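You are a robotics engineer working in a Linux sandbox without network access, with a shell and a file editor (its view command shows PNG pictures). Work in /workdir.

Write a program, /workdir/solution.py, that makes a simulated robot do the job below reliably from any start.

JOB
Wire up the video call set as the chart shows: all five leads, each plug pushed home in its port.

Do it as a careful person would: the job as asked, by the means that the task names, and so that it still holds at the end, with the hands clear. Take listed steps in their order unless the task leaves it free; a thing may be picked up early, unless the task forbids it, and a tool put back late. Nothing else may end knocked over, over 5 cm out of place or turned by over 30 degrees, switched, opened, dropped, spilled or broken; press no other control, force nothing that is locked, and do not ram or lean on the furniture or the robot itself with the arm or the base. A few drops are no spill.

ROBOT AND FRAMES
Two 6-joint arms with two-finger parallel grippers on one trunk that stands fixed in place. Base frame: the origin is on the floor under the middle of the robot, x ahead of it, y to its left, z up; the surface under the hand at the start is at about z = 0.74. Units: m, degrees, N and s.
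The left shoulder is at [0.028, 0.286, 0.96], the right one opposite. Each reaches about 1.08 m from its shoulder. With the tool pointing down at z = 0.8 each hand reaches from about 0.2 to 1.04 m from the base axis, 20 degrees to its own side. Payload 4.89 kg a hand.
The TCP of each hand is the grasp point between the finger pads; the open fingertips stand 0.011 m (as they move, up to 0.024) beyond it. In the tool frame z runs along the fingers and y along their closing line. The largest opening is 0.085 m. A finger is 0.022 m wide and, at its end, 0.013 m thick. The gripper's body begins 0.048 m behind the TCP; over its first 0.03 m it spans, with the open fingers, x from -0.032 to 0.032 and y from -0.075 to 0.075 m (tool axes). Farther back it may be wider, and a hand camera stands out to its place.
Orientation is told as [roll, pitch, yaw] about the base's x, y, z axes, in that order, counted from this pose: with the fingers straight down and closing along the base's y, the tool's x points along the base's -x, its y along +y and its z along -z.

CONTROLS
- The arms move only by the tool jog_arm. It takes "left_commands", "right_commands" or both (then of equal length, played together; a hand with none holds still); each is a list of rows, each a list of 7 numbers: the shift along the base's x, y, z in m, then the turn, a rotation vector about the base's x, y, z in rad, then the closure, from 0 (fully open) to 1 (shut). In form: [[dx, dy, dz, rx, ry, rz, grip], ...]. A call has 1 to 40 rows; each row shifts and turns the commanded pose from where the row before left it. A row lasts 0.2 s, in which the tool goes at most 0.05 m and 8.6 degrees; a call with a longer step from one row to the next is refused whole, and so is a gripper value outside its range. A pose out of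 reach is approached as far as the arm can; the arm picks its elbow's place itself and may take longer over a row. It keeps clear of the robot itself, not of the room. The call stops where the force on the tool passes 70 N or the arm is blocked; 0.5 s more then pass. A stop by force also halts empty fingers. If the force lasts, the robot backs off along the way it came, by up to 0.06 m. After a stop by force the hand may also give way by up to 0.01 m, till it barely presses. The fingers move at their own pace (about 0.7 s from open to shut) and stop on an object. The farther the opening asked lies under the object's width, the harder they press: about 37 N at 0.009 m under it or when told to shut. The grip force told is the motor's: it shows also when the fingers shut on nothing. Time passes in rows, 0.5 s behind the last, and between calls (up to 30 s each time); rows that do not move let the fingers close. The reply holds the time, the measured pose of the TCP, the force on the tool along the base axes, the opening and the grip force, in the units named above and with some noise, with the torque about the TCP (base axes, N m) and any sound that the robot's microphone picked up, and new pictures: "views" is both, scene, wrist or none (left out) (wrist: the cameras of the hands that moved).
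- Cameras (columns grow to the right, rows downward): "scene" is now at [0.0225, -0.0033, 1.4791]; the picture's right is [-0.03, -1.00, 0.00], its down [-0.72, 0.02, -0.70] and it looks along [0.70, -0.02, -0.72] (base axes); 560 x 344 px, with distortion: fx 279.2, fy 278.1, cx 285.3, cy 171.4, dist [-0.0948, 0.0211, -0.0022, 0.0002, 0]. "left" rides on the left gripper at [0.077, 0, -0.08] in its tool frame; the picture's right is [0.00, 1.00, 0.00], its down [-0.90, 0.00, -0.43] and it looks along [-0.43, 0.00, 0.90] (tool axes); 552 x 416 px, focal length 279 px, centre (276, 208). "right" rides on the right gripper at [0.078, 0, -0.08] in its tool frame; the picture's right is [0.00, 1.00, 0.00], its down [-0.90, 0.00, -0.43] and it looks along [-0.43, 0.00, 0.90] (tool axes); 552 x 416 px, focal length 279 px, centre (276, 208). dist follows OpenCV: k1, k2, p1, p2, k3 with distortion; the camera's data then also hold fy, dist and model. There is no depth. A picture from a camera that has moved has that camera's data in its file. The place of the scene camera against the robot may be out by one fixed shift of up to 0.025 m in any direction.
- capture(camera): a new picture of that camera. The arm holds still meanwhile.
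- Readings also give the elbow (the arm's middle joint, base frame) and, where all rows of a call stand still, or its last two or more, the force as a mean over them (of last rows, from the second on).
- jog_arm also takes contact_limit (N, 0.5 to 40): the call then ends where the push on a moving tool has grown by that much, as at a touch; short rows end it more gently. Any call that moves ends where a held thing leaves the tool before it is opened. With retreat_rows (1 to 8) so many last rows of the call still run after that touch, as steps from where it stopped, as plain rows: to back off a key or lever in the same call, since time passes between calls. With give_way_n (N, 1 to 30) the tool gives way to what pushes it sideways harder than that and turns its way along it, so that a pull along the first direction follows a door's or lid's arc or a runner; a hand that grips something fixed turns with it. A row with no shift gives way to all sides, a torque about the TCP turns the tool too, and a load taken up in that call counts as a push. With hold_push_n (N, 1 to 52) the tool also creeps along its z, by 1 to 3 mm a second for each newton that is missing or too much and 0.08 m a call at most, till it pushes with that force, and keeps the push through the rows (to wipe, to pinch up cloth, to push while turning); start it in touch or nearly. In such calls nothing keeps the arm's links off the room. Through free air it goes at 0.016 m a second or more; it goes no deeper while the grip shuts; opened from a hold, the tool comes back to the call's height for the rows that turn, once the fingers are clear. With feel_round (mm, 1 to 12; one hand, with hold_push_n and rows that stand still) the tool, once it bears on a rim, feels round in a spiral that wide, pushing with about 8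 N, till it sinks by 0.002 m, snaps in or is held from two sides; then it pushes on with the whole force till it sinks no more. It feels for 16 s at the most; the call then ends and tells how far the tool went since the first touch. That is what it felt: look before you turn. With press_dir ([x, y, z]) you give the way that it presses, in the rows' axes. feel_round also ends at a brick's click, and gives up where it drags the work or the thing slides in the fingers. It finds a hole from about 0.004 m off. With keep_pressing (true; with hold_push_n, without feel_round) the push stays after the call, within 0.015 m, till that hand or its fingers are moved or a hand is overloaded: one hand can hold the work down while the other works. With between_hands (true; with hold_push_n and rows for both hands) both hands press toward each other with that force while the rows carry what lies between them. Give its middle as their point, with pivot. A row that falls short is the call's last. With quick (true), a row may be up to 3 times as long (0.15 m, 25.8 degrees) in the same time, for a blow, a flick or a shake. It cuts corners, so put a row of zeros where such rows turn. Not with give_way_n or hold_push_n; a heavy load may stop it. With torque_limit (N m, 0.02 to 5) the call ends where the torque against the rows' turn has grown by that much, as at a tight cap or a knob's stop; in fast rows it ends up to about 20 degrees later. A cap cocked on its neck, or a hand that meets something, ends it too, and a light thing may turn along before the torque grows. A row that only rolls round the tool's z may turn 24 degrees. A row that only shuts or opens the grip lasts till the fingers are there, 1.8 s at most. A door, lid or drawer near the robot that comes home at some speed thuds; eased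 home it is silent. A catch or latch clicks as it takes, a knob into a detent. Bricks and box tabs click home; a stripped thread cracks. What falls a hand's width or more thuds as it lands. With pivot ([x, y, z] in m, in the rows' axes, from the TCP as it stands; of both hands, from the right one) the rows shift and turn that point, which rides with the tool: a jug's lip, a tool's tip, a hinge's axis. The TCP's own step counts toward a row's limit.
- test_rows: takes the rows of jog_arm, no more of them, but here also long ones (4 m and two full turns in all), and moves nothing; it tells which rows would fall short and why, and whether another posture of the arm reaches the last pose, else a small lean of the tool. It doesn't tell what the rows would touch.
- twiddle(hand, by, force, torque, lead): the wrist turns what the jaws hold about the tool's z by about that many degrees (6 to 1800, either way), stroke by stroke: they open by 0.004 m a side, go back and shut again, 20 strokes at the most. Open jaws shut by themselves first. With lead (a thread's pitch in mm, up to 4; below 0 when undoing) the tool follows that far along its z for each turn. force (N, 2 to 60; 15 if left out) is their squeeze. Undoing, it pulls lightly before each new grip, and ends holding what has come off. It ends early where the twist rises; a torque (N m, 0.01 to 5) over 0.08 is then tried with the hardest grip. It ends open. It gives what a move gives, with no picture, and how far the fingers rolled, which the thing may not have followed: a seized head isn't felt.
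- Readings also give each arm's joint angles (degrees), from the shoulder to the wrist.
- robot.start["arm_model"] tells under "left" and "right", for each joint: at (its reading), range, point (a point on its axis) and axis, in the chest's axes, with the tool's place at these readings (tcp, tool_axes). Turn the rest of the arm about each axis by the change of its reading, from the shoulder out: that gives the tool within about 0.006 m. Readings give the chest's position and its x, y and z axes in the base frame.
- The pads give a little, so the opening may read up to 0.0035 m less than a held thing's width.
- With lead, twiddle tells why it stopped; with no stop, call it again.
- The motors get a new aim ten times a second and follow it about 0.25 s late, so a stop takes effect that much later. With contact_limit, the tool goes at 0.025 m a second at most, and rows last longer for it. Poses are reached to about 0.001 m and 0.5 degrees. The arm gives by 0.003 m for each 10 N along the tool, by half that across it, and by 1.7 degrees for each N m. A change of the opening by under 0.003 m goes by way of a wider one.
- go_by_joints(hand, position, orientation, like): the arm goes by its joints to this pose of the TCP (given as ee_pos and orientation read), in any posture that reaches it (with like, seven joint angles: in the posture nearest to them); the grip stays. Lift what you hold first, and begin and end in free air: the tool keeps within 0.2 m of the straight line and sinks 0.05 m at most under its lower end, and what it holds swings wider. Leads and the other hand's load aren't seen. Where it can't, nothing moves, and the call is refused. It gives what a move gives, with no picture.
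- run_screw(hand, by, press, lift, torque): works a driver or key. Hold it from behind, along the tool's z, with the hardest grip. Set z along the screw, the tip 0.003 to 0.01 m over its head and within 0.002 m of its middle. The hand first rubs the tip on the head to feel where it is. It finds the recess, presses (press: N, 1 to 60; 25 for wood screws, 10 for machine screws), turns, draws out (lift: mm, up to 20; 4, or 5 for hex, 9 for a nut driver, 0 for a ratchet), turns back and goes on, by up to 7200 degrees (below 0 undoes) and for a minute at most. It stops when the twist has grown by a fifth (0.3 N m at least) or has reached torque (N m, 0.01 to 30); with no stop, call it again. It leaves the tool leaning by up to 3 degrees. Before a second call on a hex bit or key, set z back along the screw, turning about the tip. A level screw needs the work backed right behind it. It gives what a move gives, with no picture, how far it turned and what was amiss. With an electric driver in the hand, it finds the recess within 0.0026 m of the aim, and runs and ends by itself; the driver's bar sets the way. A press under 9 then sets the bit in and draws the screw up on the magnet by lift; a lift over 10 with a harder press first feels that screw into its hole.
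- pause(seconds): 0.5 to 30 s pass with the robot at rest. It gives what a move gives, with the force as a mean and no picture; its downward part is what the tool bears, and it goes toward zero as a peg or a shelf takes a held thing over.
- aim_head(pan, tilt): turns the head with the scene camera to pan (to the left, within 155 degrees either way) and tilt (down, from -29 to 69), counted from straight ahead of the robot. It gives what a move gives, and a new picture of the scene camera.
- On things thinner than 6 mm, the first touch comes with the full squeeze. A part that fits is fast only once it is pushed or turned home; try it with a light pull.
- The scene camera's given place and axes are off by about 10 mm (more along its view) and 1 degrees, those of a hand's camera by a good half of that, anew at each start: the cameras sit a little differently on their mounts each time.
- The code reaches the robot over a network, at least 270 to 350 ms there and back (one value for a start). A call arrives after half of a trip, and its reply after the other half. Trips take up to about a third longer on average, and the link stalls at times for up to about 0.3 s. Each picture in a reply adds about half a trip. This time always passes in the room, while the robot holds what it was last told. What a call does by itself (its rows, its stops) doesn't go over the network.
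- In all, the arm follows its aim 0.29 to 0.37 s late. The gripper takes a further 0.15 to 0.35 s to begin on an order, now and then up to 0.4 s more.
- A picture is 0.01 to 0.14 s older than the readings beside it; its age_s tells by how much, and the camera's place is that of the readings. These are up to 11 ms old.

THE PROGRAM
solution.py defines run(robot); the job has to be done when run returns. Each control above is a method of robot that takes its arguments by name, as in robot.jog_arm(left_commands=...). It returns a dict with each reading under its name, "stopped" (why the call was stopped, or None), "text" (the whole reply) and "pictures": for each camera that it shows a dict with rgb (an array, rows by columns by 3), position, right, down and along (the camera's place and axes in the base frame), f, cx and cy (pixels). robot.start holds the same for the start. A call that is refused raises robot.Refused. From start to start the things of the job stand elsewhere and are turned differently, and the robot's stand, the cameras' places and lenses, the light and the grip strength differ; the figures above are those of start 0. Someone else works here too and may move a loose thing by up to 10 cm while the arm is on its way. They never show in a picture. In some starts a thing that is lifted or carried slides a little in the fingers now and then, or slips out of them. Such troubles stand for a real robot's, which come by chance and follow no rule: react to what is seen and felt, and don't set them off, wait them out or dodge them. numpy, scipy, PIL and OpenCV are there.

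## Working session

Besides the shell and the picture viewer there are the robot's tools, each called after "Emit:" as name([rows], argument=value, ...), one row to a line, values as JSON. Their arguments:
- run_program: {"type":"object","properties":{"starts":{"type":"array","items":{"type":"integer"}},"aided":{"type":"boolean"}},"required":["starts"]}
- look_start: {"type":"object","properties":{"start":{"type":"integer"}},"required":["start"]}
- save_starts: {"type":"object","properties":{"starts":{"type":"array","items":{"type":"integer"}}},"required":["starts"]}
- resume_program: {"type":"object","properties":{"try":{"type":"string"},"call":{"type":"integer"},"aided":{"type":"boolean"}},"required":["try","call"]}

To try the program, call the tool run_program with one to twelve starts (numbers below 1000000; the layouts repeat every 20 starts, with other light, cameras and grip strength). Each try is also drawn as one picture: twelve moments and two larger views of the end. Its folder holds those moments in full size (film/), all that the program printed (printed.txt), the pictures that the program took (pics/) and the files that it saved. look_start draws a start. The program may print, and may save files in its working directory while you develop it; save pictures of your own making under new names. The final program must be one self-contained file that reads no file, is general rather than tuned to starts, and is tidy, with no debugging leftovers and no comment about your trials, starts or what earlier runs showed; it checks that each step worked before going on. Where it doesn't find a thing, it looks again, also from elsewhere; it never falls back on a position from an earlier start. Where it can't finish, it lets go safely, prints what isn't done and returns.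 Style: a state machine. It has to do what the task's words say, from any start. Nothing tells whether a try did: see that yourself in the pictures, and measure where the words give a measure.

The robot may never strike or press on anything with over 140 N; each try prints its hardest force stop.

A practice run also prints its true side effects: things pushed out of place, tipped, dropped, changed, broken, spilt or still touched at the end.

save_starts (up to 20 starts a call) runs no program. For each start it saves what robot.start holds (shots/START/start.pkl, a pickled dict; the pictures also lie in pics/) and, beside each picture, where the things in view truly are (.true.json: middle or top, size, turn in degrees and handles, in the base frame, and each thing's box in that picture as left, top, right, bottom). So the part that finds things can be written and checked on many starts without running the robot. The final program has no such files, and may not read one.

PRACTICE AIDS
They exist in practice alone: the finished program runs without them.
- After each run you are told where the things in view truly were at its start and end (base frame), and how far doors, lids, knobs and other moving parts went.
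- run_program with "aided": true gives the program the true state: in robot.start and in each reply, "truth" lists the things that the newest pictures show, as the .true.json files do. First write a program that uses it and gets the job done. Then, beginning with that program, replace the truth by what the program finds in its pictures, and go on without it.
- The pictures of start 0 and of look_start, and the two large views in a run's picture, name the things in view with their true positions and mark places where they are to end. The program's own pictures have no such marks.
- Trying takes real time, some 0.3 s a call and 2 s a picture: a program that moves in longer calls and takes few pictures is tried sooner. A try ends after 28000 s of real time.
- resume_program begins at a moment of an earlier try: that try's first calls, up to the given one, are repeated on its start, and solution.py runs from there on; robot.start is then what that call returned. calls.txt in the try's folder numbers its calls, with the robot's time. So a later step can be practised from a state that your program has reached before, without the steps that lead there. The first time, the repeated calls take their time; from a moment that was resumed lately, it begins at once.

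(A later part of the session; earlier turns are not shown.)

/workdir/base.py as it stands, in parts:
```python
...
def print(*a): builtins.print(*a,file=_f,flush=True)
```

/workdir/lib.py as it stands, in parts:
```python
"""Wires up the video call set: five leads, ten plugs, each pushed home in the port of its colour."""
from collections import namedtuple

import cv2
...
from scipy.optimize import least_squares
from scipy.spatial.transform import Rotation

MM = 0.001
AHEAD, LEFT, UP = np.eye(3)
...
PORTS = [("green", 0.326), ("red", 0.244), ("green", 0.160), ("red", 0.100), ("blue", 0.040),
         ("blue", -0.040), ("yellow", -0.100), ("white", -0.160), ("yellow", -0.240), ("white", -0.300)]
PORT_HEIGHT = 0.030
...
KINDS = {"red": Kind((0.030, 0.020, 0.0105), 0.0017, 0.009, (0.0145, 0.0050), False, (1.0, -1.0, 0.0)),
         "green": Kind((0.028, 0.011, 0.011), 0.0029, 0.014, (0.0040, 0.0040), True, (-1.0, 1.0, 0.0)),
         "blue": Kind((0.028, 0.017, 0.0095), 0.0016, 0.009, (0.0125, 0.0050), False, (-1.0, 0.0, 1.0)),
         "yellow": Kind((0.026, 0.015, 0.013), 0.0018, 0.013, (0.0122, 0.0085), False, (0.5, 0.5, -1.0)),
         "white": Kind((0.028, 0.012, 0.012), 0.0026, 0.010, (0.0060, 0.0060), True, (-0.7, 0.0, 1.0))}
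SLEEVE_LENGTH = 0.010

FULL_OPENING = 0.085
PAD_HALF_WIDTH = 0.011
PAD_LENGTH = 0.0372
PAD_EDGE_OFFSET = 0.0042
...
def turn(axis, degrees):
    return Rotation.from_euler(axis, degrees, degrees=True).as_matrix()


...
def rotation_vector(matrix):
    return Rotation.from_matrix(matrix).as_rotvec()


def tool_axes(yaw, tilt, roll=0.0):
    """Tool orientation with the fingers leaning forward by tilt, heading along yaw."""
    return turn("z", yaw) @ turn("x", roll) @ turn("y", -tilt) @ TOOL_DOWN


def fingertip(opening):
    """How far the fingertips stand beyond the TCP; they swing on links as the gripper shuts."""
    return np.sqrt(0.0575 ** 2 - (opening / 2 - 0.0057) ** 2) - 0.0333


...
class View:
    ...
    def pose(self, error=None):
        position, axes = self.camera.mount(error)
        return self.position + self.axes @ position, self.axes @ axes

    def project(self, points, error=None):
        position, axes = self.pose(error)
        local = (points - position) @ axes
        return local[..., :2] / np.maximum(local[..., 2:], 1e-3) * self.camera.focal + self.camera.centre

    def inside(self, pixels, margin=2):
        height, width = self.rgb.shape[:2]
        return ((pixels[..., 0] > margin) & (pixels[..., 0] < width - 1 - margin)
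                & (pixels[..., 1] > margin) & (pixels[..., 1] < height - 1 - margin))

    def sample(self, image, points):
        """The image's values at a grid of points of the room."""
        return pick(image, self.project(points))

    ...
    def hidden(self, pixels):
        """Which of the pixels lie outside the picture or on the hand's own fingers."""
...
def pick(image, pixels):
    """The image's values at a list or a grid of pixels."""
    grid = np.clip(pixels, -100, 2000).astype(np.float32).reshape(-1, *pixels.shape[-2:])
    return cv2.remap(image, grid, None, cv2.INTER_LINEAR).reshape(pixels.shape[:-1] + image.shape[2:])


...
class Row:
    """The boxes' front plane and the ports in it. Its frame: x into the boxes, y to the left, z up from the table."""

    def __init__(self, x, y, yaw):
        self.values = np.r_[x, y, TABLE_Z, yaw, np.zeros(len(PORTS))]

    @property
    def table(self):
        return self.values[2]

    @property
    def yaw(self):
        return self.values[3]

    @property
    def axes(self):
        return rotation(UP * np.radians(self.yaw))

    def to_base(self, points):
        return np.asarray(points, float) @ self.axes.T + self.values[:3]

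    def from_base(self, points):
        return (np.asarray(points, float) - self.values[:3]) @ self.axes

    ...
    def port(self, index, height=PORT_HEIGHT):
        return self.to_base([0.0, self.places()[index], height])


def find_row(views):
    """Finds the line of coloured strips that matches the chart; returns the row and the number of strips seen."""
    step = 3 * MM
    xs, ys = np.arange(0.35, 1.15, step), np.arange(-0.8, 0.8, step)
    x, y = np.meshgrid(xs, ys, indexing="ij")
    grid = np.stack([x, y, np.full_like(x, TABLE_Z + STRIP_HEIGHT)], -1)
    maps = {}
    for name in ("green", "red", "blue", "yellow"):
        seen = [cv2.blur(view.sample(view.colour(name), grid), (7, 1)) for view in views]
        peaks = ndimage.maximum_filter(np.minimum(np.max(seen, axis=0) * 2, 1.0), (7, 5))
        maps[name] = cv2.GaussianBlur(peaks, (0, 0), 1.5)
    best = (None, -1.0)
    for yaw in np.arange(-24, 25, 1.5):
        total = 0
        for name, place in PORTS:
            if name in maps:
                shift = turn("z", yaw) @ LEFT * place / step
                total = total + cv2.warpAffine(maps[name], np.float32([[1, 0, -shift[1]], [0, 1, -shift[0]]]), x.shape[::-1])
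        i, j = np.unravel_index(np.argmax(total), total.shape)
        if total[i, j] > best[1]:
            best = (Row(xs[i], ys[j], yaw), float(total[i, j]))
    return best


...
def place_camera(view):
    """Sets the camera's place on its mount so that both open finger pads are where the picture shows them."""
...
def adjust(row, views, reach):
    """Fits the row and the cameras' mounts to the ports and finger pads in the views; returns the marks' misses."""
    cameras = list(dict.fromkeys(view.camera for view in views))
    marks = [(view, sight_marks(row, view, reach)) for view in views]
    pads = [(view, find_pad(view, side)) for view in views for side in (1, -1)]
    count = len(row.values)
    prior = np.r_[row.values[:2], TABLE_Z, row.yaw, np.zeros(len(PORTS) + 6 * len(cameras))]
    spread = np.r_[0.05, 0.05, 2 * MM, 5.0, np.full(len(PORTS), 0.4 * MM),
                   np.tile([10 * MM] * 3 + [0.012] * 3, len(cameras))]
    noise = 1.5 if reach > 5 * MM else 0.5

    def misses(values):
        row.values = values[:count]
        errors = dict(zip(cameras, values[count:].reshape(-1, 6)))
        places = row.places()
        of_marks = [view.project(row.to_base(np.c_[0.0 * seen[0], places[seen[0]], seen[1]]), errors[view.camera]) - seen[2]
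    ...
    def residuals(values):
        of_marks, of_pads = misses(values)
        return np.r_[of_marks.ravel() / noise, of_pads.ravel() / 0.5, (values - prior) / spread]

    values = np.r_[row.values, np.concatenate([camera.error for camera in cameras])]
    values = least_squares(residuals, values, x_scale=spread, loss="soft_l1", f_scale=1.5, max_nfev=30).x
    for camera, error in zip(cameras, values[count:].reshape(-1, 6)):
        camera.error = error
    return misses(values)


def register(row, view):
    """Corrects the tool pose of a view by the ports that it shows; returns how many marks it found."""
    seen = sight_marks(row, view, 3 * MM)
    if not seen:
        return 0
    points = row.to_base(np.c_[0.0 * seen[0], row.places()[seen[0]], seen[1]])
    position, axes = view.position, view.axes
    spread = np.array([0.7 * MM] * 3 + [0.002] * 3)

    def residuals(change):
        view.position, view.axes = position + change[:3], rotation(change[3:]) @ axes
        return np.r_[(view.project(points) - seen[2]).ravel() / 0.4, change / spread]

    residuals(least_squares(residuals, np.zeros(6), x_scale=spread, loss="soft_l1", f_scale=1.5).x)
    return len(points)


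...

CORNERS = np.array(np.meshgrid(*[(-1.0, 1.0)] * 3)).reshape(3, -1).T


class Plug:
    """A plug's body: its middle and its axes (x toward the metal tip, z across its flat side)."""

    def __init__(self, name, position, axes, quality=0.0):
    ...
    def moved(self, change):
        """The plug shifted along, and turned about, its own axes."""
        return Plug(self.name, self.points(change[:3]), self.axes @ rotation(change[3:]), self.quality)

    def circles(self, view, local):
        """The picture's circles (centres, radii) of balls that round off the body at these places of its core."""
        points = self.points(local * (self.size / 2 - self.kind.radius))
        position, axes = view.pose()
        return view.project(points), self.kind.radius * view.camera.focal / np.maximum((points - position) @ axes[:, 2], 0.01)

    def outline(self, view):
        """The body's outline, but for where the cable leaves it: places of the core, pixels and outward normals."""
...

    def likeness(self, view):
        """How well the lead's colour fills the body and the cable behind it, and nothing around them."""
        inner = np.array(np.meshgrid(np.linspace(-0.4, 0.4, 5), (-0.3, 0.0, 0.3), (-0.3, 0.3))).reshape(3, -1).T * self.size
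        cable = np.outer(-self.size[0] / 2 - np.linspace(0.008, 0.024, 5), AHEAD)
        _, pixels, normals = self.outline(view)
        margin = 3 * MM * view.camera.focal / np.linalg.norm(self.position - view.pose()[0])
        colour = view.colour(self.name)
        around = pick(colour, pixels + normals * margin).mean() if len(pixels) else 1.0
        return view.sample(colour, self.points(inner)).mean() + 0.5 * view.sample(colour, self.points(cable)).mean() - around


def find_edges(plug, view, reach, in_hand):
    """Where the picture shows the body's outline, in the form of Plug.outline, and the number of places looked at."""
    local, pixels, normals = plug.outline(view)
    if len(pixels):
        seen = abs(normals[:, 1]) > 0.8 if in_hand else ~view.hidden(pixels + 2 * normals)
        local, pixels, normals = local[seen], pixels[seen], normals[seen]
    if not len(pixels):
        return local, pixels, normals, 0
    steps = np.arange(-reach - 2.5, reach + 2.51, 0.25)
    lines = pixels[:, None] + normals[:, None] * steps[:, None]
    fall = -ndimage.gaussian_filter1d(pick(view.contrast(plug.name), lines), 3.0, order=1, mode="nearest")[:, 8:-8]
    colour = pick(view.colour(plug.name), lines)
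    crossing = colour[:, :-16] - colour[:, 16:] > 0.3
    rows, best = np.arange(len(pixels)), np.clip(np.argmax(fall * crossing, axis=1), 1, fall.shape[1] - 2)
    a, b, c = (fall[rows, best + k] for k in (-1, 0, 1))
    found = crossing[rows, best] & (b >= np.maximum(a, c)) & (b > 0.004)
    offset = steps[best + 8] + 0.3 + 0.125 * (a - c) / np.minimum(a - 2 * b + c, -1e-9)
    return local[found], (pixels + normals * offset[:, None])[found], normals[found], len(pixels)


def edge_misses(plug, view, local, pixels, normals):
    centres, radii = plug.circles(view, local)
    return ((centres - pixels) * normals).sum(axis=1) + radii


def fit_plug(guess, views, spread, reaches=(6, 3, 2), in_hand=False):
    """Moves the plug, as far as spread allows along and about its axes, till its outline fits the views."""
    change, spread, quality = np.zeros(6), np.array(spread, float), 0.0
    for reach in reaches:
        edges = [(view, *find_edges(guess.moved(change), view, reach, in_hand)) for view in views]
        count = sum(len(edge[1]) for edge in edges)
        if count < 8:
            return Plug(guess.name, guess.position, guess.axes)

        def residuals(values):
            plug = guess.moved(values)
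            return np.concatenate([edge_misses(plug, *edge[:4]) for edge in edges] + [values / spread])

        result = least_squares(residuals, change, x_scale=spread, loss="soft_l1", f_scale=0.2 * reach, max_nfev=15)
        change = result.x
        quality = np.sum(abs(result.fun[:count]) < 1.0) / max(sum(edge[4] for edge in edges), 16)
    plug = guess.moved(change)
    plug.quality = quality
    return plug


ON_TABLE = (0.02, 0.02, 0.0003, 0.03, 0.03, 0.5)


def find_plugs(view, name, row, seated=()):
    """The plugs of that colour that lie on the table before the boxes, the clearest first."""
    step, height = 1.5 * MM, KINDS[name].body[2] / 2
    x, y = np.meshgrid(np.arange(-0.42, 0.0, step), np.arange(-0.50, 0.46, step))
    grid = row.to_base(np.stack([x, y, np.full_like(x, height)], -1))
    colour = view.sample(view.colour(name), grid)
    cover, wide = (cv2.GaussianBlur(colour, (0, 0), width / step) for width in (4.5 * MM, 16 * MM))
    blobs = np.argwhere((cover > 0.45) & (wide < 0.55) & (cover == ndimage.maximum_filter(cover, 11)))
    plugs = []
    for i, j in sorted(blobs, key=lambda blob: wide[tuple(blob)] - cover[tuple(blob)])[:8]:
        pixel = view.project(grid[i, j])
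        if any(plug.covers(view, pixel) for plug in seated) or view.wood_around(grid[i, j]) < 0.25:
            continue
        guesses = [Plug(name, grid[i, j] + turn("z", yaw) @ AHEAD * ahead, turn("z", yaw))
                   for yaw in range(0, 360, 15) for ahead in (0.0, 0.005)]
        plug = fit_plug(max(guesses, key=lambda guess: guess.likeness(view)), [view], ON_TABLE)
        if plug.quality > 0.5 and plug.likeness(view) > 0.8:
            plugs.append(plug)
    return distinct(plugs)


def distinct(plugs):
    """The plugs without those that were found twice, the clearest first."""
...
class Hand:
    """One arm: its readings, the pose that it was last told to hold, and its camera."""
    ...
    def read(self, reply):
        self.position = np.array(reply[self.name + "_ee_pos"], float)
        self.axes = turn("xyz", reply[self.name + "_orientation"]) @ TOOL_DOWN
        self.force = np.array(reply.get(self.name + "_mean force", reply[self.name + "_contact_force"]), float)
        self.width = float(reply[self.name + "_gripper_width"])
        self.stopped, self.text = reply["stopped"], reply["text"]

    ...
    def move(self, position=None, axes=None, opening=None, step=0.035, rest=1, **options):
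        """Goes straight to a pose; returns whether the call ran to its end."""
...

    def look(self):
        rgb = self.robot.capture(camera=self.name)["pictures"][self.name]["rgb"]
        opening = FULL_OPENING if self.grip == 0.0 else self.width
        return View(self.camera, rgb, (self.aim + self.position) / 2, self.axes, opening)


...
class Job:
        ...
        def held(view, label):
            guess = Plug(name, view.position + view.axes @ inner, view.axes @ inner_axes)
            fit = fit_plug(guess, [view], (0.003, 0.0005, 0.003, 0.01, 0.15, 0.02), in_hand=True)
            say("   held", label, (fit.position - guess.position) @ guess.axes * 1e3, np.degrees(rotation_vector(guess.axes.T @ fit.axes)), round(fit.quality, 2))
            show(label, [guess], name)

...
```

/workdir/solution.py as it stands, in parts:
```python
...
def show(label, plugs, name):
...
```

```bash
cd /workdir && cp -r src old/src_crude && cp solution.py old/solution_crude.py && python3 - <<'E'
s=open('src/a_head.py').read()
s=s.replace('''from collections import namedtuple
''','''from collections import Counter, namedtuple
from enum import Enum, auto
from functools import lru_cache
''').replace('''from scipy.spatial.transform''','''from scipy.spatial.distance import cdist
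from scipy.spatial.transform''')
s=s.replace('''SLEEVE_LENGTH = 0.010
''','''SLEEVE_LENGTH = 0.010
SLEEVE_RADIUS = 0.0035
CABLE_LENGTH = 0.40
CABLE_WIDTH = 0.005
''')
s+='''

def heading(yaw):
    return turn("z", yaw) @ AHEAD


def wrapped(degrees):
    return (degrees + 180.0) % 360.0 - 180.0


def box_points(low, high, step):
    """A grid of points that fills a box."""
    lines = [np.linspace(a, b, int(np.ceil((b - a) / step)) + 1) for a, b in zip(low, high)]
    return np.stack(np.meshgrid(*lines), -1).reshape(-1, 3)
'''
open('src/a_head.py','w').write(s)

s=open('src/b_view.py').read()
s=s.replace('''    def inside(self''','''    def on_level(self, pixels, z):
        """The points at height z that the pixels show."""
        position, axes = self.pose()
        rays = np.c_[(pixels - self.camera.centre) / self.camera.focal, np.ones(len(pixels))] @ axes.T
        return position + rays * (z - position[2]) / np.minimum(rays[:, 2:], -1e-3)

    def inside(self''')
open('src/b_view.py','w').write(s)

s=open('src/c_row.py').read()
s=s[:s.index('\n\ndef register')]
s=s.replace('''

def find_row''','''
    def solid(self):
        """Points of the boxes' fronts and tops, of the webcam and of the microphone."""
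        mic, webcam = self.places()[:2]
        return self.to_base(np.vstack([box_points((0.0, -0.37, 0.0), (0.0, 0.39, 0.060), 0.006),
                                       box_points((0.012, -0.37, 0.066), (0.07, 0.39, 0.066), 0.012),
                                       box_points((0.008, webcam - 0.03, 0.102), (0.05, webcam + 0.03, 0.155), 0.01),
                                       box_points((0.040, mic - 0.025, 0.06), (0.08, mic + 0.025, 0.23), 0.013)]))


def find_row''',1)
open('src/c_row.py','w').write(s)

s=open('src/d_plug.py').read()
s=s.replace('''    @property
    def pitch(self):
        return np.degrees(np.arcsin(self.axes[2, 0]))

    @property
    def roll(self):
        return np.degrees(np.arctan2(self.axes[2, 1], self.axes[2, 2]))

''','')
s=s.replace('''    def circles(self''','''    def parts(self, margin=0.0):
        """Points that fill the body, and the rod from the metal tip to the start of the cable."""
        half, radius = self.size / 2 + margin, SLEEVE_RADIUS + margin
        rod = box_points((-half[0] - 2 * SLEEVE_LENGTH, -radius, -radius), (half[0] + self.kind.tip, radius, radius), 0.005)
        return self.points(box_points(-half, half, 0.005)), self.points(rod)

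    def circles(self''')
s=s.replace('''    def likeness(self, view):
        """How well the lead's colour fills the body and the cable behind it, and nothing around them."""
        inner = np.array(np.meshgrid(np.linspace(-0.4, 0.4, 5), (-0.3, 0.0, 0.3), (-0.3, 0.3))).reshape(3, -1).T * self.size
        cable = np.outer(-self.size[0] / 2 - np.linspace(0.008, 0.024, 5), AHEAD)
        _, pixels, normals = self.outline(view)
        margin = 3 * MM * view.camera.focal / np.linalg.norm(self.position - view.pose()[0])
        colour = view.colour(self.name)
        around = pick(colour, pixels + normals * margin).mean() if len(pixels) else 1.0
        return view.sample(colour, self.points(inner)).mean() + 0.5 * view.sample(colour, self.points(cable)).mean() - around
''','''    def fill(self, view):
        """How well the lead's colour fills the body, and how well the start of the cable."""
        inner = np.array(np.meshgrid(np.linspace(-0.4, 0.4, 5), (-0.3, 0.0, 0.3), (-0.3, 0.3))).reshape(3, -1).T * self.size
        cable = np.outer(-self.size[0] / 2 - np.linspace(0.008, 0.024, 5), AHEAD)
        return [view.sample(view.colour(self.name), self.points(local)).mean() for local in (inner, cable)]

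    def likeness(self, view):
        """High where the lead's colour fills the body and the cable behind it, and nothing around them."""
        _, pixels, normals = self.outline(view)
        margin = 3 * MM * view.camera.focal / np.linalg.norm(self.position - view.pose()[0])
        around = pick(view.colour(self.name), pixels + normals * margin).mean() if len(pixels) else 1.0
        body, cable = self.fill(view)
        return body + 0.5 * cable - around
''')
s=s.replace("def find_edges(plug, view, reach, in_hand):","def find_edges(plug, view, reach):")
s=s.replace("seen = abs(normals[:, 1]) > 0.8 if in_hand else ~view.hidden(pixels + 2 * normals)","seen = ~view.hidden(pixels + 2 * normals)")
s=s.replace("def fit_plug(guess, views, spread, reaches=(6, 3, 2), in_hand=False):","def fit_plug(guess, view, spread):").replace("fits the views.","fits the view.")
s=s.replace('''    for reach in reaches:
        edges = [(view, *find_edges(guess.moved(change), view, reach, in_hand)) for view in views]
        count = sum(len(edge[1]) for edge in edges)
        if count < 8:''','''    for reach in (6, 3, 2):
        local, pixels, normals, sought = find_edges(guess.moved(change), view, reach)
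        if len(pixels) < 8:''')
s=s.replace('''            plug = guess.moved(values)
            return np.concatenate([edge_misses(plug, *edge[:4]) for edge in edges] + [values / spread])
''','''            centres, radii = guess.moved(values).circles(view, local)
            return np.r_[((centres - pixels) * normals).sum(axis=1) + radii, values / spread]
''')
s=s.replace("quality = np.sum(abs(result.fun[:count]) < 1.0) / max(sum(edge[4] for edge in edges), 16)","quality = np.sum(abs(result.fun[:len(pixels)]) < 1.0) / max(sought, 16)")
s=s.replace('''def edge_misses(plug, view, local, pixels, normals):
    centres, radii = plug.circles(view, local)
    return ((centres - pixels) * normals).sum(axis=1) + radii


''','')
s=s.replace('''

ON_TABLE = (0.02, 0.02, 0.0003, 0.03, 0.03, 0.5)
''','')
s=s.replace('''reshape(3, -1).T


class Plug''','''reshape(3, -1).T
ON_TABLE = (0.02, 0.02, 0.0003, 0.03, 0.03, 0.5)
IN_PORT = (0.008, 0.001, 0.0003, 0.005, 0.01, 0.01)


class Plug''')
s=s.replace("[view], ON_TABLE)","view, ON_TABLE)")
s+='''

def seat(row, index):
    """The plug as it sits when it is home in that port."""
    name = PORTS[index][0]
    return Plug(name, row.port(index) - heading(row.yaw) * KINDS[name].body[0] / 2, row.axes)


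def find_cables(view, row, plug, heights):
    """Where on the table the leads in the view would be if they ran at these heights; the plug itself is left out."""
    mask = np.uint8(np.max([view.colour(name) for name in KINDS], axis=0) > 0.5)
    for part in plug.parts(1.5 * MM):
        cv2.fillConvexPoly(mask, cv2.convexHull(np.int32(np.round(view.project(part)))), 0)
    pixels = np.argwhere(cv2.morphologyEx(mask, cv2.MORPH_OPEN, np.ones((2, 2), np.uint8)))[::3, ::-1]
    pixels = pixels[row.from_base(view.on_level(pixels, row.table))[:, 0] < -2 * MM]
    points = np.vstack([view.on_level(pixels, row.table + height) for height in heights])
    return points[np.linalg.norm(points - plug.position, axis=1) < 0.22]


def trace_cable(view, row, plug):
    """Follows the cable over the table from its plug on; yields points of it with their headings away from the plug."""
    point = plug.points(-AHEAD * (plug.size[0] / 2 + SLEEVE_LENGTH))
    point[2] = row.table + CABLE_WIDTH / 2
    yaw, gaps, bends = plug.yaw + 180.0, 0, np.arange(-36.0, 37.0, 4.0)
    for _ in range(34):
        ahead = point + np.array([np.outer((0.003, 0.006, 0.009), heading(yaw + bend)) for bend in bends])
        score = view.sample(view.colour(plug.name), ahead).mean(axis=1)
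        gaps = gaps + 1 if score.max() < 0.5 else 0
        if gaps > 3:
            return
        if not gaps:
            yaw += bends[np.argmax(ndimage.gaussian_filter1d(score, 2.0) - 0.002 * abs(bends))]
        point = point + 0.005 * heading(yaw)
        if not gaps:
            yield point, yaw
'''
open('src/d_plug.py','w').write(s)
E
git init -q . 2>/dev/null; mv src/e_hand.py src/f_hand.py; rm src/f_job.py
cat > src/e_plan.py <<'E'


# ---------------------------------------------------------------- which plug next

def cable_course(a, b):
    """A guess at how the cable of two plugs runs, seen from above, from the one plug to the other."""
    t = np.linspace(0.0, 1.0, 50)[:, None]
    ends = [plug.points(np.outer((0.014, -0.014), AHEAD))[:, :2] for plug in (a, b)]
    courses = [(1 - t) ** 2 * ((1 + 2 * t) * ends[0][1] - 3 * t * reach * a.axes[:2, 0])
               + t ** 2 * ((3 - 2 * t) * ends[1][1] - 3 * (1 - t) * reach * b.axes[:2, 0])
               for reach in np.arange(0.02, 0.36, 0.015)]
    course = min(courses, key=lambda line: abs(np.linalg.norm(np.diff(line, axis=0), axis=1).sum() - CABLE_LENGTH))
    return np.vstack([ends[0], course, ends[1][::-1]])


def order_costs(row, loose, seated):
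    """For each open port, how much clutter must be faced in all if its plug goes next and the rest in their best order."""
    seats = [seat(row, index) for index in range(len(PORTS))]
    partner = {i: j for i in range(len(PORTS)) for j in range(len(PORTS)) if i != j and PORTS[i][0] == PORTS[j][0]}

    @lru_cache(None)
    def course(port, is_loose, partner_is_loose):
        return cable_course(loose[port] if is_loose else seats[port],
                            loose[partner[port]] if partner_is_loose else seats[partner[port]])

    def nearness(port, points, reach):
        return np.exp(-(np.linalg.norm(points - loose[port].position[:2], axis=-1).min() / reach) ** 2)

    @lru_cache(None)
    def covered(port, by, partner_is_loose):
        """How near a loose plug lies to a seated plug and its half of the cable."""
        line = course(by, False, partner_is_loose)
        return nearness(port, line[:30], 0.028) + 2.0 * nearness(port, line[:4], 0.04)

    @lru_cache(None)
    def swept(port, by, partner_is_loose):
        """How near a loose plug lies to the ground that another lead's cable crosses when its plug is carried."""
        return 0.5 * nearness(port, np.linspace(course(by, True, partner_is_loose), course(by, False, partner_is_loose), 10)[1:, 8:], 0.02)

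    @lru_cache(None)
    def cost(port, waiting):
        rest = waiting - {port}
        now = sum(covered(port, by, partner[by] in waiting) for by in (seated | set(loose)) - waiting)
        now += sum(swept(other, port, partner[port] in waiting) for other in rest - {partner[port]})
        return now + min((cost(other, rest) for other in rest), default=0.0)

    return {port: cost(port, frozenset(loose)) for port in loose}


# ---------------------------------------------------------------- how to grip it

MAX_YAW = 115.0
DEEP, SHALLOW = 0.001, 0.0045
FINGER_GAP = 0.004
RELEASE_GAP = 0.006


class Grip:
    """A place for the fingers on a thing that lies on the table, and the side from which they slip in above it."""

    def __init__(self, row, point, yaw, tilt, width, height):
        self.row, self.yaw, self.tilt, self.width, self.height = row, yaw, tilt, width, height
        self.axes = tool_axes(yaw, tilt)
        self.point = np.r_[point[:2], row.table + PAD_HALF_WIDTH * abs(np.sin(np.radians(tilt)))]
        self.opening = width + 2 * FINGER_GAP
        self.clearance, self.entry = DEEP, np.zeros(3)

    def tip(self, clearance=None):
        """The middle of the fingertips when their lowest corner is that high over the table."""
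        return self.point + UP * (self.clearance if clearance is None else clearance)

    def tcp(self, clearance=None):
        return self.tip(clearance) - self.axes[:, 2] * fingertip(self.width)

    @property
    def hover(self):
        return self.height + 1.5 * MM


def hand_gap(points, tip, axes, opening):
    """About how far the nearest of the points stays outside the gripper, the space between its fingers and its camera."""
    local = (points - tip) @ axes
    depth, half = -local[:, 2], opening / 2
    across = np.interp(depth, (0.035, 0.038, 0.069, 0.072), (PAD_HALF_WIDTH, 0.020, 0.020, 0.038))
    along = np.interp(depth, (0.0, 0.010, 0.048, 0.072), (half + 0.008, half + 0.013, half + 0.033, 0.075))
    gaps = np.maximum(np.maximum(abs(local[:, 0]) - across, abs(local[:, 1]) - along), -depth)
    return min(gaps.min(), np.linalg.norm(local - [0.078, 0.0, -0.11], axis=1).min() - 0.04)


class Clutter:
    """What stands round a loose plug: the boxes and the other plugs as solid points, and the cables."""

    def __init__(self, row, plug, others, seated, cables=np.zeros((0, 3))):
        self.row, self.plug, self.cables = row, plug, cables
        self.fixed = np.vstack([row.solid()] + [part for index in seated for part in seat(row, index).parts()])
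        solid = np.vstack([self.fixed] + [part for other in others for part in other.parts()])
        self.solid = solid[np.linalg.norm((solid - plug.position)[:, :2], axis=1) < 0.30]
        self.solid = np.vstack([self.solid, row.port(0)])

    def has_room(self, grip):
        return abs(wrapped(grip.yaw)) <= MAX_YAW and all(
            hand_gap(self.solid, grip.tip(clearance), grip.axes, grip.opening) > 1.5 * MM for clearance in (DEEP, 0.025, 0.06))

    def suits_port(self, grip, index):
        """Whether the hand, holding the plug like this, can push it home and open there."""
        home = seat(self.row, index)
        change = turn("z", home.yaw - self.plug.yaw)
        tip = home.position + change @ (grip.tip() - self.plug.position)
        return hand_gap(self.fixed, tip, change @ grip.axes, grip.width + 2 * RELEASE_GAP) > 1.5 * MM

    def is_crossed(self, grip, opening, offset=np.zeros(3)):
        """Whether a cable lies where the fingers come down."""
        x, y, _ = ((self.cables - grip.point - offset) @ turn("z", grip.yaw)).T
        return np.sum((abs(x) < PAD_HALF_WIDTH + 3 * MM) & (abs(y) < opening / 2 + 0.009)) > 2

    def way_in(self, grip):
        """The nearest offset at which shut fingers can come down free of cables, and then push them off the plug."""
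        offsets = box_points((-0.06, -0.06, 0.0), (0.06, 0.06, 0.0), 0.004)
        for offset in sorted(offsets, key=np.linalg.norm):
            if not self.is_crossed(grip, 0.004, offset):
                path = [grip.tip(grip.hover) + share * offset for share in (0.25, 0.5, 0.75, 1.0)]
                path += [grip.tip(clearance) + offset for clearance in (0.035, 0.06)]
                if all(hand_gap(self.solid, tip, grip.axes, 0.002) > MM for tip in path):
                    return offset
        return np.zeros(3)

    def best(self, grips, wary):
        """The first grip that is free of cables, else the most upright one, made shallow so as to stay above them."""
        free = [] if wary else [grip for grip in grips if not self.is_crossed(grip, grip.opening)]
        if free or not grips:
            return free[0] if free else None
        grip = min(grips, key=lambda grip: grip.tilt)
        grip.clearance, grip.entry = SHALLOW, self.way_in(grip)
        return grip

    def body_grips(self, reversals, tilts, shifts):
        plug = self.plug
        grips = [Grip(self.row, plug.points(AHEAD * shift), wrapped(plug.yaw + reversal), tilt, *plug.size[1:])
                 for reversal in reversals for tilt in tilts for shift in shifts]
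        return [grip for grip in grips if self.has_room(grip)]

    def grip_for_port(self, index, wary=False):
        grips = self.body_grips((0,), (15, 8, 22, 28), (-0.002, 0.0, -0.005))
        return self.best([grip for grip in grips if self.suits_port(grip, index)], wary)

    def grip_to_shift(self):
        return self.best(self.body_grips((0, 180), (0, 15, 28), (0.0, -0.006, 0.006, -0.012, 0.012, -0.018)), False)

    def grip_on_cable(self, view):
        """A grip on the plug's cable, as near to the plug as there is room."""
        fallback = None
        for point, yaw in trace_cable(view, self.row, self.plug):
            grip = Grip(self.row, point, (yaw + 90.0) % 180.0 - 90.0, 0.0, CABLE_WIDTH, 2 * CABLE_WIDTH)
            if np.linalg.norm(point - self.plug.position) > 0.04 and self.has_room(grip):
                x, y, _ = ((self.cables - point) @ turn("z", yaw)).T
                if np.sum((abs(x) < 0.014) & (abs(y) > 0.008) & (abs(y) < 0.017)) <= 2:
                    return grip
                fallback = fallback or grip
        return fallback

    def free_place(self):
        """A place near by where the plug would lie clear of everything."""
        x, y, _ = self.row.from_base(self.plug.position)
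        places = self.row.to_base(box_points((-0.20, max(y - 0.08, -0.36), 0.0), (-0.08, min(y + 0.08, 0.35), 0.0), 0.005))
        room = cdist(places[:, :2], np.vstack([self.cables, self.solid])[:, :2]).min(axis=1)
        return places[np.argmax(np.minimum(room, 0.032) - 0.12 * np.linalg.norm(places - self.plug.position, axis=1))]
E
cat > src/g_job.py <<'E'


# ---------------------------------------------------------------- the job

MAX_ROUNDS = 60
TRAVEL_HEIGHT = 0.075
PUSH_FORCE = 18.0
HOME_TOLERANCE = 0.002


class State(Enum):
    SURVEY = auto()
    OVERVIEW = auto()
    INSPECT = auto()
    GRASP = auto()
    CARRY = auto()
    INSERT = auto()
    RELEASE = auto()
    SET_DOWN = auto()
    PULL_CLEAR = auto()
    FINAL_CHECK = auto()
    RESEAT = auto()
    FINISH = auto()


class Job:
    """The state machine. Each state has a method of its name, which returns the next state."""

    def __init__(self, robot):
        self.robot = robot
        self.hands = [Hand(robot, "left", 1), Hand(robot, "right", -1)]
        self.row = None
        self.seated, self.loose, self.overviews = set(), {}, {}
        self.tries, self.rounds, self.mistaken = Counter(), 0, []
        # The plug in work: who takes it where and how, what follows the grasp, and how it then sits in the tool frame.
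        self.hand = self.port = self.plug = self.grip = self.purpose = self.held = None

    def run(self):
        state = State.SURVEY
        while state is not State.FINISH:
            state = getattr(self, state.name.lower())()
        self.finish()

    # ------------------------------------------------------------ moves and looks

    def travel(self, hand, place, tilt, yaw=0.0):
        """Brings the open, empty hand to a place of the row's frame, high enough over all plugs."""
        self.rise(hand)
        return hand.move(self.row.to_base(place), tool_axes(self.row.yaw + yaw, tilt), FULL_OPENING)

    def rise(self, hand):
        missing = self.row.table + TRAVEL_HEIGHT + fingertip(hand.width) - hand.aim[2]
        if missing > 0.012:
            hand.move(hand.aim + UP * missing, step=0.015)

    def take_hand(self, y):
        """The hand on that side of the row; the other one makes room for it."""
        hand, other = self.hands if y > 0 else self.hands[::-1]
        if other.side * self.row.from_base(other.aim)[1] < 0.34 - abs(y):
            self.park(other)
        return hand

    def park(self, hand):
        self.travel(hand, (-0.16, 0.40 * hand.side, 0.24), 0.0)

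    def look_down(self, hand, x, y):
        """A picture from straight above a place of the row's frame, or as nearly as the boxes allow."""
        self.travel(hand, (min(x + 0.059, -0.05), y, 0.11), -12.0)
        return hand.look()

    def port_gap(self, index):
        """Looks closely at a port: how far its plug stands out, or None if none is in it."""
        y = self.row.places()[index]
        hand, home = self.take_hand(y), seat(self.row, index)
        for aside in (0.0, 0.02, -0.02):
            self.travel(hand, (-0.06, y + aside, 0.085), -5.0)
            view = hand.look()
            plug = max((fit_plug(home.moved(np.r_[-out, np.zeros(5)]), view, IN_PORT) for out in (0.0, 0.005, 0.010)),
                       key=lambda plug: plug.quality)
            if plug.quality > 0.4 and plug.fill(view)[0] > 0.5:
                return (home.position - plug.position) @ home.axes[:, 0]
        return None

    def open_ports(self, name):
        return [index for index, (colour, _) in enumerate(PORTS) if colour == name and index not in self.seated]

    def plugs_in(self, views, name):
        seats = [seat(self.row, index) for index in self.seated]
        found = distinct([plug for view in views for plug in find_plugs(view, name, self.row, seats)])
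        return [plug for plug in found if not any(
            plug.name == other.name and np.linalg.norm(plug.position - other.position) < 0.012 for other in self.mistaken)]

    def search(self, name, last_seen):
        """The lead's loose plugs; where the overviews miss one, it looks from nearer and from elsewhere."""
        plugs = self.plugs_in(self.overviews.values(), name)
        places = [(x, y) for x in (-0.09, -0.22) for y in (-0.32, -0.19, -0.06, 0.06, 0.19, 0.32)]
        for x, y in sorted(places, key=lambda place: np.hypot(place[0] + 0.1, 2 * (place[1] - last_seen))):
            if len(plugs) >= len(self.open_ports(name)):
                break
            plugs = distinct(plugs + self.plugs_in([self.look_down(self.take_hand(y), x, y)], name))
        if len(plugs) < len(self.open_ports(name)):
            self.mistaken = []
            self.seated |= {index for index in self.open_ports(name) if self.port_gap(index) is not None}
        return plugs[:len(self.open_ports(name))]

    def clutter(self, plug, cables=np.zeros((0, 3))):
        others = [other for other in self.loose.values() if np.linalg.norm(other.position - plug.position) > 0.008]
        return Clutter(self.row, plug, others, self.seated, cables)

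    def holds_plug(self):
        return -0.002 < self.hand.width - self.plug.size[1] < 0.0015

    def place_for(self, plug):
        """The tool's pose that puts the held plug where that one is."""
        axes = plug.axes @ self.held.axes.T
        return plug.position - axes @ self.held.position, axes

    def let_go(self):
        hand = self.hand
        hand.move(opening=min(hand.width + 2 * RELEASE_GAP, FULL_OPENING), rest=3)
        hand.move(hand.aim - hand.aim_axes[:, 2] * 0.04, step=0.01)
        self.rise(hand)
        self.held = None
        return State.OVERVIEW

    # ------------------------------------------------------------ states

    def survey(self):
        """Finds the row of boxes, and measures it and the cameras' mounts from several sides."""
        for x, z in ((0.55, 1.0), (0.48, 1.05), (0.60, 1.05)):
            views = []
            for hand in self.hands:
                hand.move(np.array([x, 0.2 * hand.side, z]), tool_axes(0.0, 22.0), FULL_OPENING)
                views.append(hand.look())
                place_camera(views[-1])
            row, strips = find_row(views)
            if strips < 4.0 or len(adjust(row, views, 0.015)) < 5:
                continue
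            self.row = row
            for hand in self.hands:
                for yaw, tilt, (back, y, height) in ((0, 0, (0.11, 0.17, 0.17)), (25, 30, (0.10, 0.14, 0.09)), (0, 15, (0.07, 0.17, 0.06))):
                    self.travel(hand, (-back, y * hand.side, height), tilt, yaw * hand.side)
                    views.append(hand.look())
                self.park(hand)
            adjust(row, views, 0.004)
            misses = adjust(row, views, 0.002)
            if len(misses) >= 20 and np.median(abs(misses)) < 0.8:
                return State.OVERVIEW
        self.row = None
        return State.FINISH

    def overview(self):
        """Checks that the seated plugs are still in, finds the loose ones and picks the next."""
        self.rounds += 1
        if self.rounds > MAX_ROUNDS:
            return State.FINISH
        for hand in sorted(self.hands, key=lambda hand: hand is not self.hand):
            self.travel(hand, (-0.10, 0.19 * hand.side, 0.205), -5.0)
            self.overviews[hand] = hand.look()
        for index in sorted(self.seated):
            in_view = max(min(seat(self.row, index).fill(view)) for view in self.overviews.values())
            if in_view < 0.3 and self.port_gap(index) is None:
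                self.seated.remove(index)
        if len(self.seated) == len(PORTS):
            return State.FINAL_CHECK
        places, loose = self.row.places(), {}
        for name in KINDS:
            ports = self.open_ports(name)
            if ports:
                known = [self.row.from_base(self.loose[index].position)[1] for index in ports if index in self.loose]
                plugs = self.search(name, np.mean(known or places[ports]))
                loose.update(zip(self.open_ports(name), sorted(plugs, key=lambda plug: -self.row.from_base(plug.position)[1])))
        self.loose = loose
        if not loose:
            self.rounds += 5
            return State.OVERVIEW
        costs = order_costs(self.row, loose, self.seated)
        self.port = min(loose, key=lambda index: costs[index] + 0.3 * self.tries[index]
                        + 1.0 * (self.clutter(loose[index]).grip_for_port(index) is None))
        return State.INSPECT

    def inspect(self):
        """Looks at the plug from above and plans the grip: for the port if there is room, else to bring it into the open."""
        sought, level = self.loose[self.port], self.tries[self.port] % 5
        self.tries[self.port] += 1
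        x, y, _ = self.row.from_base(sought.position)
        self.take_hand(y if abs(y) > 0.12 else np.copysign(1e-3, self.row.places()[self.port]))
        self.hand = self.take_hand(y if abs(y) > 0.12 else np.copysign(1e-3, self.row.places()[self.port]))
        view = self.look_down(self.hand, x, y)
        near = [plug for plug in self.plugs_in([view], sought.name) if np.linalg.norm(plug.position - sought.position) < 0.015]
        self.plug = near[0] if near else fit_plug(sought, view, ON_TABLE)
        if self.plug.quality < 0.35 or self.plug.likeness(view) < 0.6:
            self.mistaken.append(sought)
            return State.OVERVIEW
        self.loose[self.port] = self.plug
        clutter = self.clutter(self.plug, find_cables(view, self.row, self.plug, (0.002, 0.017, 0.032)))
        plans = [(State.CARRY, lambda: clutter.grip_for_port(self.port, wary=level == 2)),
                 (State.SET_DOWN, clutter.grip_to_shift),
                 (State.PULL_CLEAR, lambda: clutter.grip_on_cable(view))]
        for self.purpose, plan in plans[max(level - 2, 0):]:
            self.grip = plan()
            if self.grip:
                return State.GRASP
        return State.OVERVIEW

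    def grasp(self):
        """Brings the fingers just over the plug, pushing cables aside, then lowers and shuts them."""
        hand, grip, plug = self.hand, self.grip, self.plug
        slips_in = grip.entry.any()
        hand.move(grip.tcp(TRAVEL_HEIGHT) + grip.entry, grip.axes, 0.002 if slips_in else grip.opening, rest=3)
        arrived = hand.is_at(grip.tcp(TRAVEL_HEIGHT) + grip.entry, grip.axes)
        arrived = arrived and hand.move(grip.tcp(grip.hover) + grip.entry, step=0.005, contact_limit=5)
        if arrived and slips_in:
            arrived = hand.move(grip.tcp(grip.hover), step=0.004, contact_limit=5) and hand.move(opening=grip.opening, rest=3)
        if not arrived:
            self.rise(hand)
            return State.OVERVIEW
        if self.purpose is not State.PULL_CLEAR:
            view = hand.look()
            seen = fit_plug(plug, view, ON_TABLE)
            if seen.fill(view)[0] < 0.25 or (seen.quality > 0.5 and np.linalg.norm(seen.position - plug.position) > 0.004):
                self.rise(hand)
                return State.OVERVIEW
        if not hand.move(grip.tcp(), step=0.003, contact_limit=4):
            hand.move(hand.aim + UP * 1.5 * MM)
            if hand.aim[2] > grip.tcp(grip.height - 0.003)[2]:
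                self.rise(hand)
                return State.OVERVIEW
        hand.move(opening=0.0, rest=4)
        lying = turn("z", grip.yaw + 180.0 * (abs(wrapped(plug.yaw - grip.yaw)) > 90.0))
        middle = np.r_[plug.position[:2], self.row.table + plug.size[2] / 2]
        self.held = Plug(plug.name, (middle - hand.aim) @ hand.aim_axes * [1, 0, 1], hand.aim_axes.T @ lying)
        if hand.width < 0.002 or (self.purpose is State.CARRY and hand.width > plug.size[1] + 0.0015):
            return self.let_go()
        if self.purpose is State.CARRY and not self.holds_plug():
            self.purpose = State.SET_DOWN
        if slips_in:
            hand.move(hand.aim + UP * 0.008, step=0.004)
            hand.move(hand.aim + grip.entry, step=0.005, contact_limit=4)
        return self.purpose

    def carry(self):
        """Lifts the plug and brings it before its port."""
        hand, ahead = self.hand, heading(self.row.yaw)
        home, axes = self.place_for(seat(self.row, self.port))
        before = home - ahead * self.plug.kind.tip
        height = home[2] + TRAVEL_HEIGHT - PORT_HEIGHT
        for place, turned in ((np.r_[hand.aim[:2], height], None), (np.r_[(before - 0.025 * ahead)[:2], height], axes),
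                              (before - 0.008 * ahead, axes)):
            if not (hand.move(place, turned, step=0.01, contact_limit=4) and self.holds_plug()):
                return State.SET_DOWN
        return State.INSERT

    def is_latched(self, home):
        """Whether the plug has snapped in, or else is all the way in and withstands a light pull."""
        hand, ahead = self.hand, heading(self.row.yaw)
        if (hand.position - home) @ ahead < -0.005:
            return False
        if "snap" in hand.text:
            return True
        for _ in range(14):
            hand.move(hand.aim - ahead * (0.6 * MM + 0.15 * MM * max(-hand.force @ ahead, 0.0)), rest=3)
            if hand.force @ ahead > 3.5:
                hand.move(hand.aim + ahead * 0.002)
                return True
            if (hand.position - home) @ ahead < -0.007:
                break
        return False

    def insert(self):
        """Pushes the plug home; if its tip meets the box's front instead, feels round for the port."""
        hand, ahead = self.hand, heading(self.row.yaw)
        home, _ = self.place_for(seat(self.row, self.port))
        hand.move(home + ahead * 0.008, step=0.002, rest=0, contact_limit=PUSH_FORCE)
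        if self.is_latched(home):
            return State.RELEASE
        if self.holds_plug():
            hand.move(hand.aim - ahead * 0.002)
            hand.move(rest=2, feel_round=5, hold_push_n=PUSH_FORCE, press_dir=ahead.tolist())
            if self.is_latched(home):
                return State.RELEASE
        hand.move(home - ahead * (self.plug.kind.tip + 0.025), step=0.004, contact_limit=12)
        return State.SET_DOWN

    def release(self):
        self.seated.add(self.port)
        self.loose.pop(self.port, None)
        return self.let_go()

    def set_down(self):
        """Lays the plug on a free spot, heading for the boxes as nearly as the wrist allows, to be gripped anew."""
        hand, row = self.hand, self.row
        if hand.width < 0.002:
            return self.let_go()
        cables = find_cables(self.overviews[hand], row, self.plug, (0.002, 0.02))
        spot = self.clutter(self.plug, cables).free_place() + UP * self.plug.size[2] / 2
        reversal = 0.0 if self.held.axes[0, 0] < 0 else np.copysign(180.0 - MAX_YAW, self.plug.yaw)
        place, axes = self.place_for(Plug(self.plug.name, spot, turn("z", row.yaw + reversal)))
        above = np.r_[place[:2], place[2] + 0.06]
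        hand.move(np.r_[hand.aim[:2], above[2]], step=0.01, contact_limit=5)
        hand.move(above, axes, step=0.01, contact_limit=5)
        if not hand.move(np.r_[hand.aim[:2], place[2]], step=0.005, contact_limit=5):
            hand.move(hand.aim + UP * 1.5 * MM)
        return self.let_go()

    def pull_clear(self):
        """Draws a hemmed-in plug into the open by its cable."""
        hand = self.hand
        away = (self.grip.point - self.plug.position) * [1, 1, 0]
        way = away / np.linalg.norm(away) - heading(self.row.yaw)
        way *= np.clip(np.linalg.norm(away), 0.05, 0.09) / max(np.linalg.norm(way), 0.5)
        hand.move(hand.aim + UP * 0.006, step=0.003)
        hand.move(hand.aim + way, step=0.005, contact_limit=4)
        return self.let_go()

    def final_check(self):
        """Looks closely at every port."""
        for index in range(len(PORTS)):
            gap = self.port_gap(index)
            if gap is None:
                self.seated.remove(index)
                return State.OVERVIEW
            if gap > HOME_TOLERANCE and not self.tries[index, "pushed again"]:
                self.port, self.plug = index, seat(self.row, index).moved(np.r_[-gap, np.zeros(5)])
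                return State.RESEAT
        return State.FINISH

    def reseat(self):
        """Grips a plug that stands out of its port, to push it home again."""
        self.tries[self.port, "pushed again"] += 1
        self.seated.remove(self.port)
        hand = self.hand = self.take_hand(self.row.places()[self.port])
        plug = self.plug
        grip = Grip(self.row, plug.points(-0.003 * AHEAD), plug.yaw, 15.0, *plug.size[1:])
        place = grip.tcp(PORT_HEIGHT - plug.size[2] / 2)
        hand.move(place - grip.axes[:, 2] * 0.05, grip.axes, grip.opening, rest=3)
        if not hand.move(place, step=0.004, contact_limit=4):
            return self.let_go()
        hand.move(opening=0.0, rest=4)
        self.held = Plug(plug.name, (plug.position - hand.aim) @ hand.aim_axes * [1, 0, 1], hand.aim_axes.T @ plug.axes)
        return State.INSERT if self.holds_plug() else self.let_go()

    def finish(self):
        if self.row is None:
            print("Not done: the row of boxes was not found, so no lead is plugged in.")
            return
        for hand in self.hands:
            self.park(hand)
        missing = [f"the {name} plug of port {index + 1}" for index, (name, _) in enumerate(PORTS) if index not in self.seated]
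        print("Not done (ports counted from the left): " + ", ".join(missing) if missing else "All five leads are plugged in.")


def run(robot):
    Job(robot).run()
E
python3 - <<'E'
s=open('/workdir/src/g_job.py').read()
s=s.replace('''        self.take_hand(y if abs(y) > 0.12 else np.copysign(1e-3, self.row.places()[self.port]))
        self.hand = self.take_hand(y if abs(y) > 0.12 else np.copysign(1e-3, self.row.places()[self.port]))
''','''        self.hand = self.take_hand(y, self.row.places()[self.port])
''')
s=s.replace('''    def take_hand(self, y):
        """The hand on that side of the row; the other one makes room for it."""
        hand, other = self.hands if y > 0 else self.hands[::-1]
        if other.side * self.row.from_base(other.aim)[1] < 0.34 - abs(y):
''','''    def take_hand(self, *places):
        """The hand for work at these places along the row; the other one makes room for it."""
        hand, other = self.hands if sum(places) > 0 else self.hands[::-1]
        if min(abs(self.row.from_base(other.aim)[1] - y) for y in places) < 0.33:
''')
open('/workdir/src/g_job.py','w').write(s)
s=open('/workdir/src/f_hand.py').read()
s=s.replace('''    def look(self):''','''    def is_at(self, position, axes):
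        return np.linalg.norm(self.position - position) < 0.004 and np.linalg.norm(rotation_vector(self.axes @ axes.T)) < 0.04

    def look(self):''')
open('/workdir/src/f_hand.py','w').write(s)
s=open('/workdir/src/c_row.py').read()
s=s.replace("    return misses(values)\n","    return misses(values)[0]\n")
s=s.replace("np.r_[0.05, 0.05, 2 * MM, 5.0,","np.r_[0.05, 0.05, 0.5 * MM, 5.0,")
open('/workdir/src/c_row.py','w').write(s)
s=open('/workdir/src/e_plan.py').read()
s=s.replace('''        return cable_course(loose[port] if is_loose else seats[port],
                            loose[partner[port]] if partner_is_loose else seats[partner[port]])''','''        return cable_course(loose[port] if is_loose else seats[port],
                            loose[partner[port]] if partner_is_loose else seats[partner[port]])''')
open('/workdir/src/e_plan.py','w').write(s)
E
cat > dbg.py <<'E'


# ---- debug wrapper
import pickle as _pickle, time as _time, traceback as _tb, re as _re
np.set_printoptions(precision=1, suppress=True, linewidth=200)
_dbg = open("dbg.txt", "w"); _views = open("views.pkl", "wb")
def say(*a):
    print(_re.sub(r"\[ +", "[", _re.sub(r"(?<=\S) +", " ", " ".join(map(str, a)))), file=_dbg, flush=True)
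class _Spy:
    def __init__(s, robot):
        s._r = robot; s.start = robot.start; s.Refused = robot.Refused; s.f = open("log.pkl", "wb"); s.n = 0
        s._save("start", {}, robot.start); s.last = robot.start; s.truth = robot.start.get("truth")
    def _save(s, name, kw, rep):
        rep = dict(rep)
        if "pictures" in rep:
            rep["pictures"] = {k: dict(p, rgb=cv2.imencode(".png", p["rgb"])[1]) for k, p in rep["pictures"].items()}
        _pickle.dump((name, kw, rep), s.f); s.f.flush()
    def __getattr__(s, name):
        def call(**kw):
            rep = getattr(s._r, name)(**kw); s.n += 1; s._save(name, kw, rep); s.last = rep
            if rep.get("truth"): s.truth = rep["truth"]
            if name == "jog_arm":
                h = "left" if "left_commands" in kw else "right"
                extra = [l for l in rep["text"].split("\n") if not l.startswith(("left", "right", "chest", "t:", "head"))]
                extra = [e[:90] for e in extra if e.strip()]
                if rep["stopped"] or extra:
                    J = JOB[0]; p = J.row.from_base(rep[h + "_ee_pos"]) * 1e3 if J.row else ""
                    say("     #%d" % s.n, p, "F", np.round(rep[h + "_contact_force"], 1), "w%.1f" % (rep[h + "_gripper_width"] * 1e3), *extra)
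            return rep
        return call
JOB = [None]
def _pl(J, p):
    return "%s%s y%.0f q%.2f" % (p.name[0], np.round(J.row.from_base(p.position)[:2] * 1e3).astype(int), wrapped(p.yaw - J.row.yaw), p.quality)
def _wrap_state(name):
    f = getattr(Job, name)
    def g(J):
        JOB[0] = J; n0 = SPY.n; t0 = _time.process_time(); r = f(J); x = []
        if name == "survey" and J.row: x = [J.row.values[:4] * [1e3, 1e3, 1e3, 1]]
        if name == "overview": x = ["seated", "".join(map(str, sorted(J.seated))), "|", "; ".join("%d %s" % (i, _pl(J, p)) for i, p in sorted(J.loose.items()))]
        if name == "inspect":
            x = ["port", J.port, J.hand.name[0], _pl(J, J.plug), "try", J.tries[J.port]]
            if r is State.GRASP:
                G = J.grip; x += [J.purpose.name, "tilt %.0f" % G.tilt, "yaw %.0f" % G.yaw, "shift %.0f" % ((G.point - J.plug.position) @ J.plug.axes[:, 0] * 1e3), "clr %.1f" % (G.clearance * 1e3), "entry", G.entry[:2] * 1e3]
        if name in ("grasp", "carry"): x = ["w%.1f" % (J.hand.width * 1e3), "g%.0f" % SPY.last.get(J.hand.name + "_finger_force", 0)]
        if name == "insert": x = ["at", (J.hand.position - J.place_for(seat(J.row, J.port))[0]) * 1e3]
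        say("%s #%d-%d -> %s" % (name, n0 + 1, SPY.n, r.name if r else ""), *x, "(cpu %.1f)" % (_time.process_time() - t0) if _time.process_time() - t0 > 5 else "")
        return r
    setattr(Job, name, g)
for _s in State: _wrap_state(_s.name.lower())
_look = Hand.look
def _look2(h):
    v = _look(h); J = JOB[0]; c = h.camera
    _pickle.dump(dict(n=SPY.n, hand=h.name, position=v.position, axes=v.axes, opening=v.opening, camera=dict(c.__dict__), row=J.row.values.copy() if J.row else None,
                      seated=set(J.seated), loose={i: (p.name, p.position, p.axes) for i, p in J.loose.items()}, port=J.port), _views); _views.flush()
    return v
Hand.look = _look2
_gap = Job.port_gap
def _gap2(J, i):
    n0 = SPY.n; r = _gap(J, i); say("   gap", i, "#%d-%d" % (n0 + 1, SPY.n), None if r is None else "%.1f" % (r * 1e3)); return r
Job.port_gap = _gap2
_run = run
def run(robot):
    global SPY
    SPY = _Spy(robot)
    try:
        _run(SPY)
    except Exception:
        say(_tb.format_exc()); print(_tb.format_exc()[-600:])
E
./build.sh; python3 -c "import lib" && wc -l lib.py
```

```text
1145 lib.py
```

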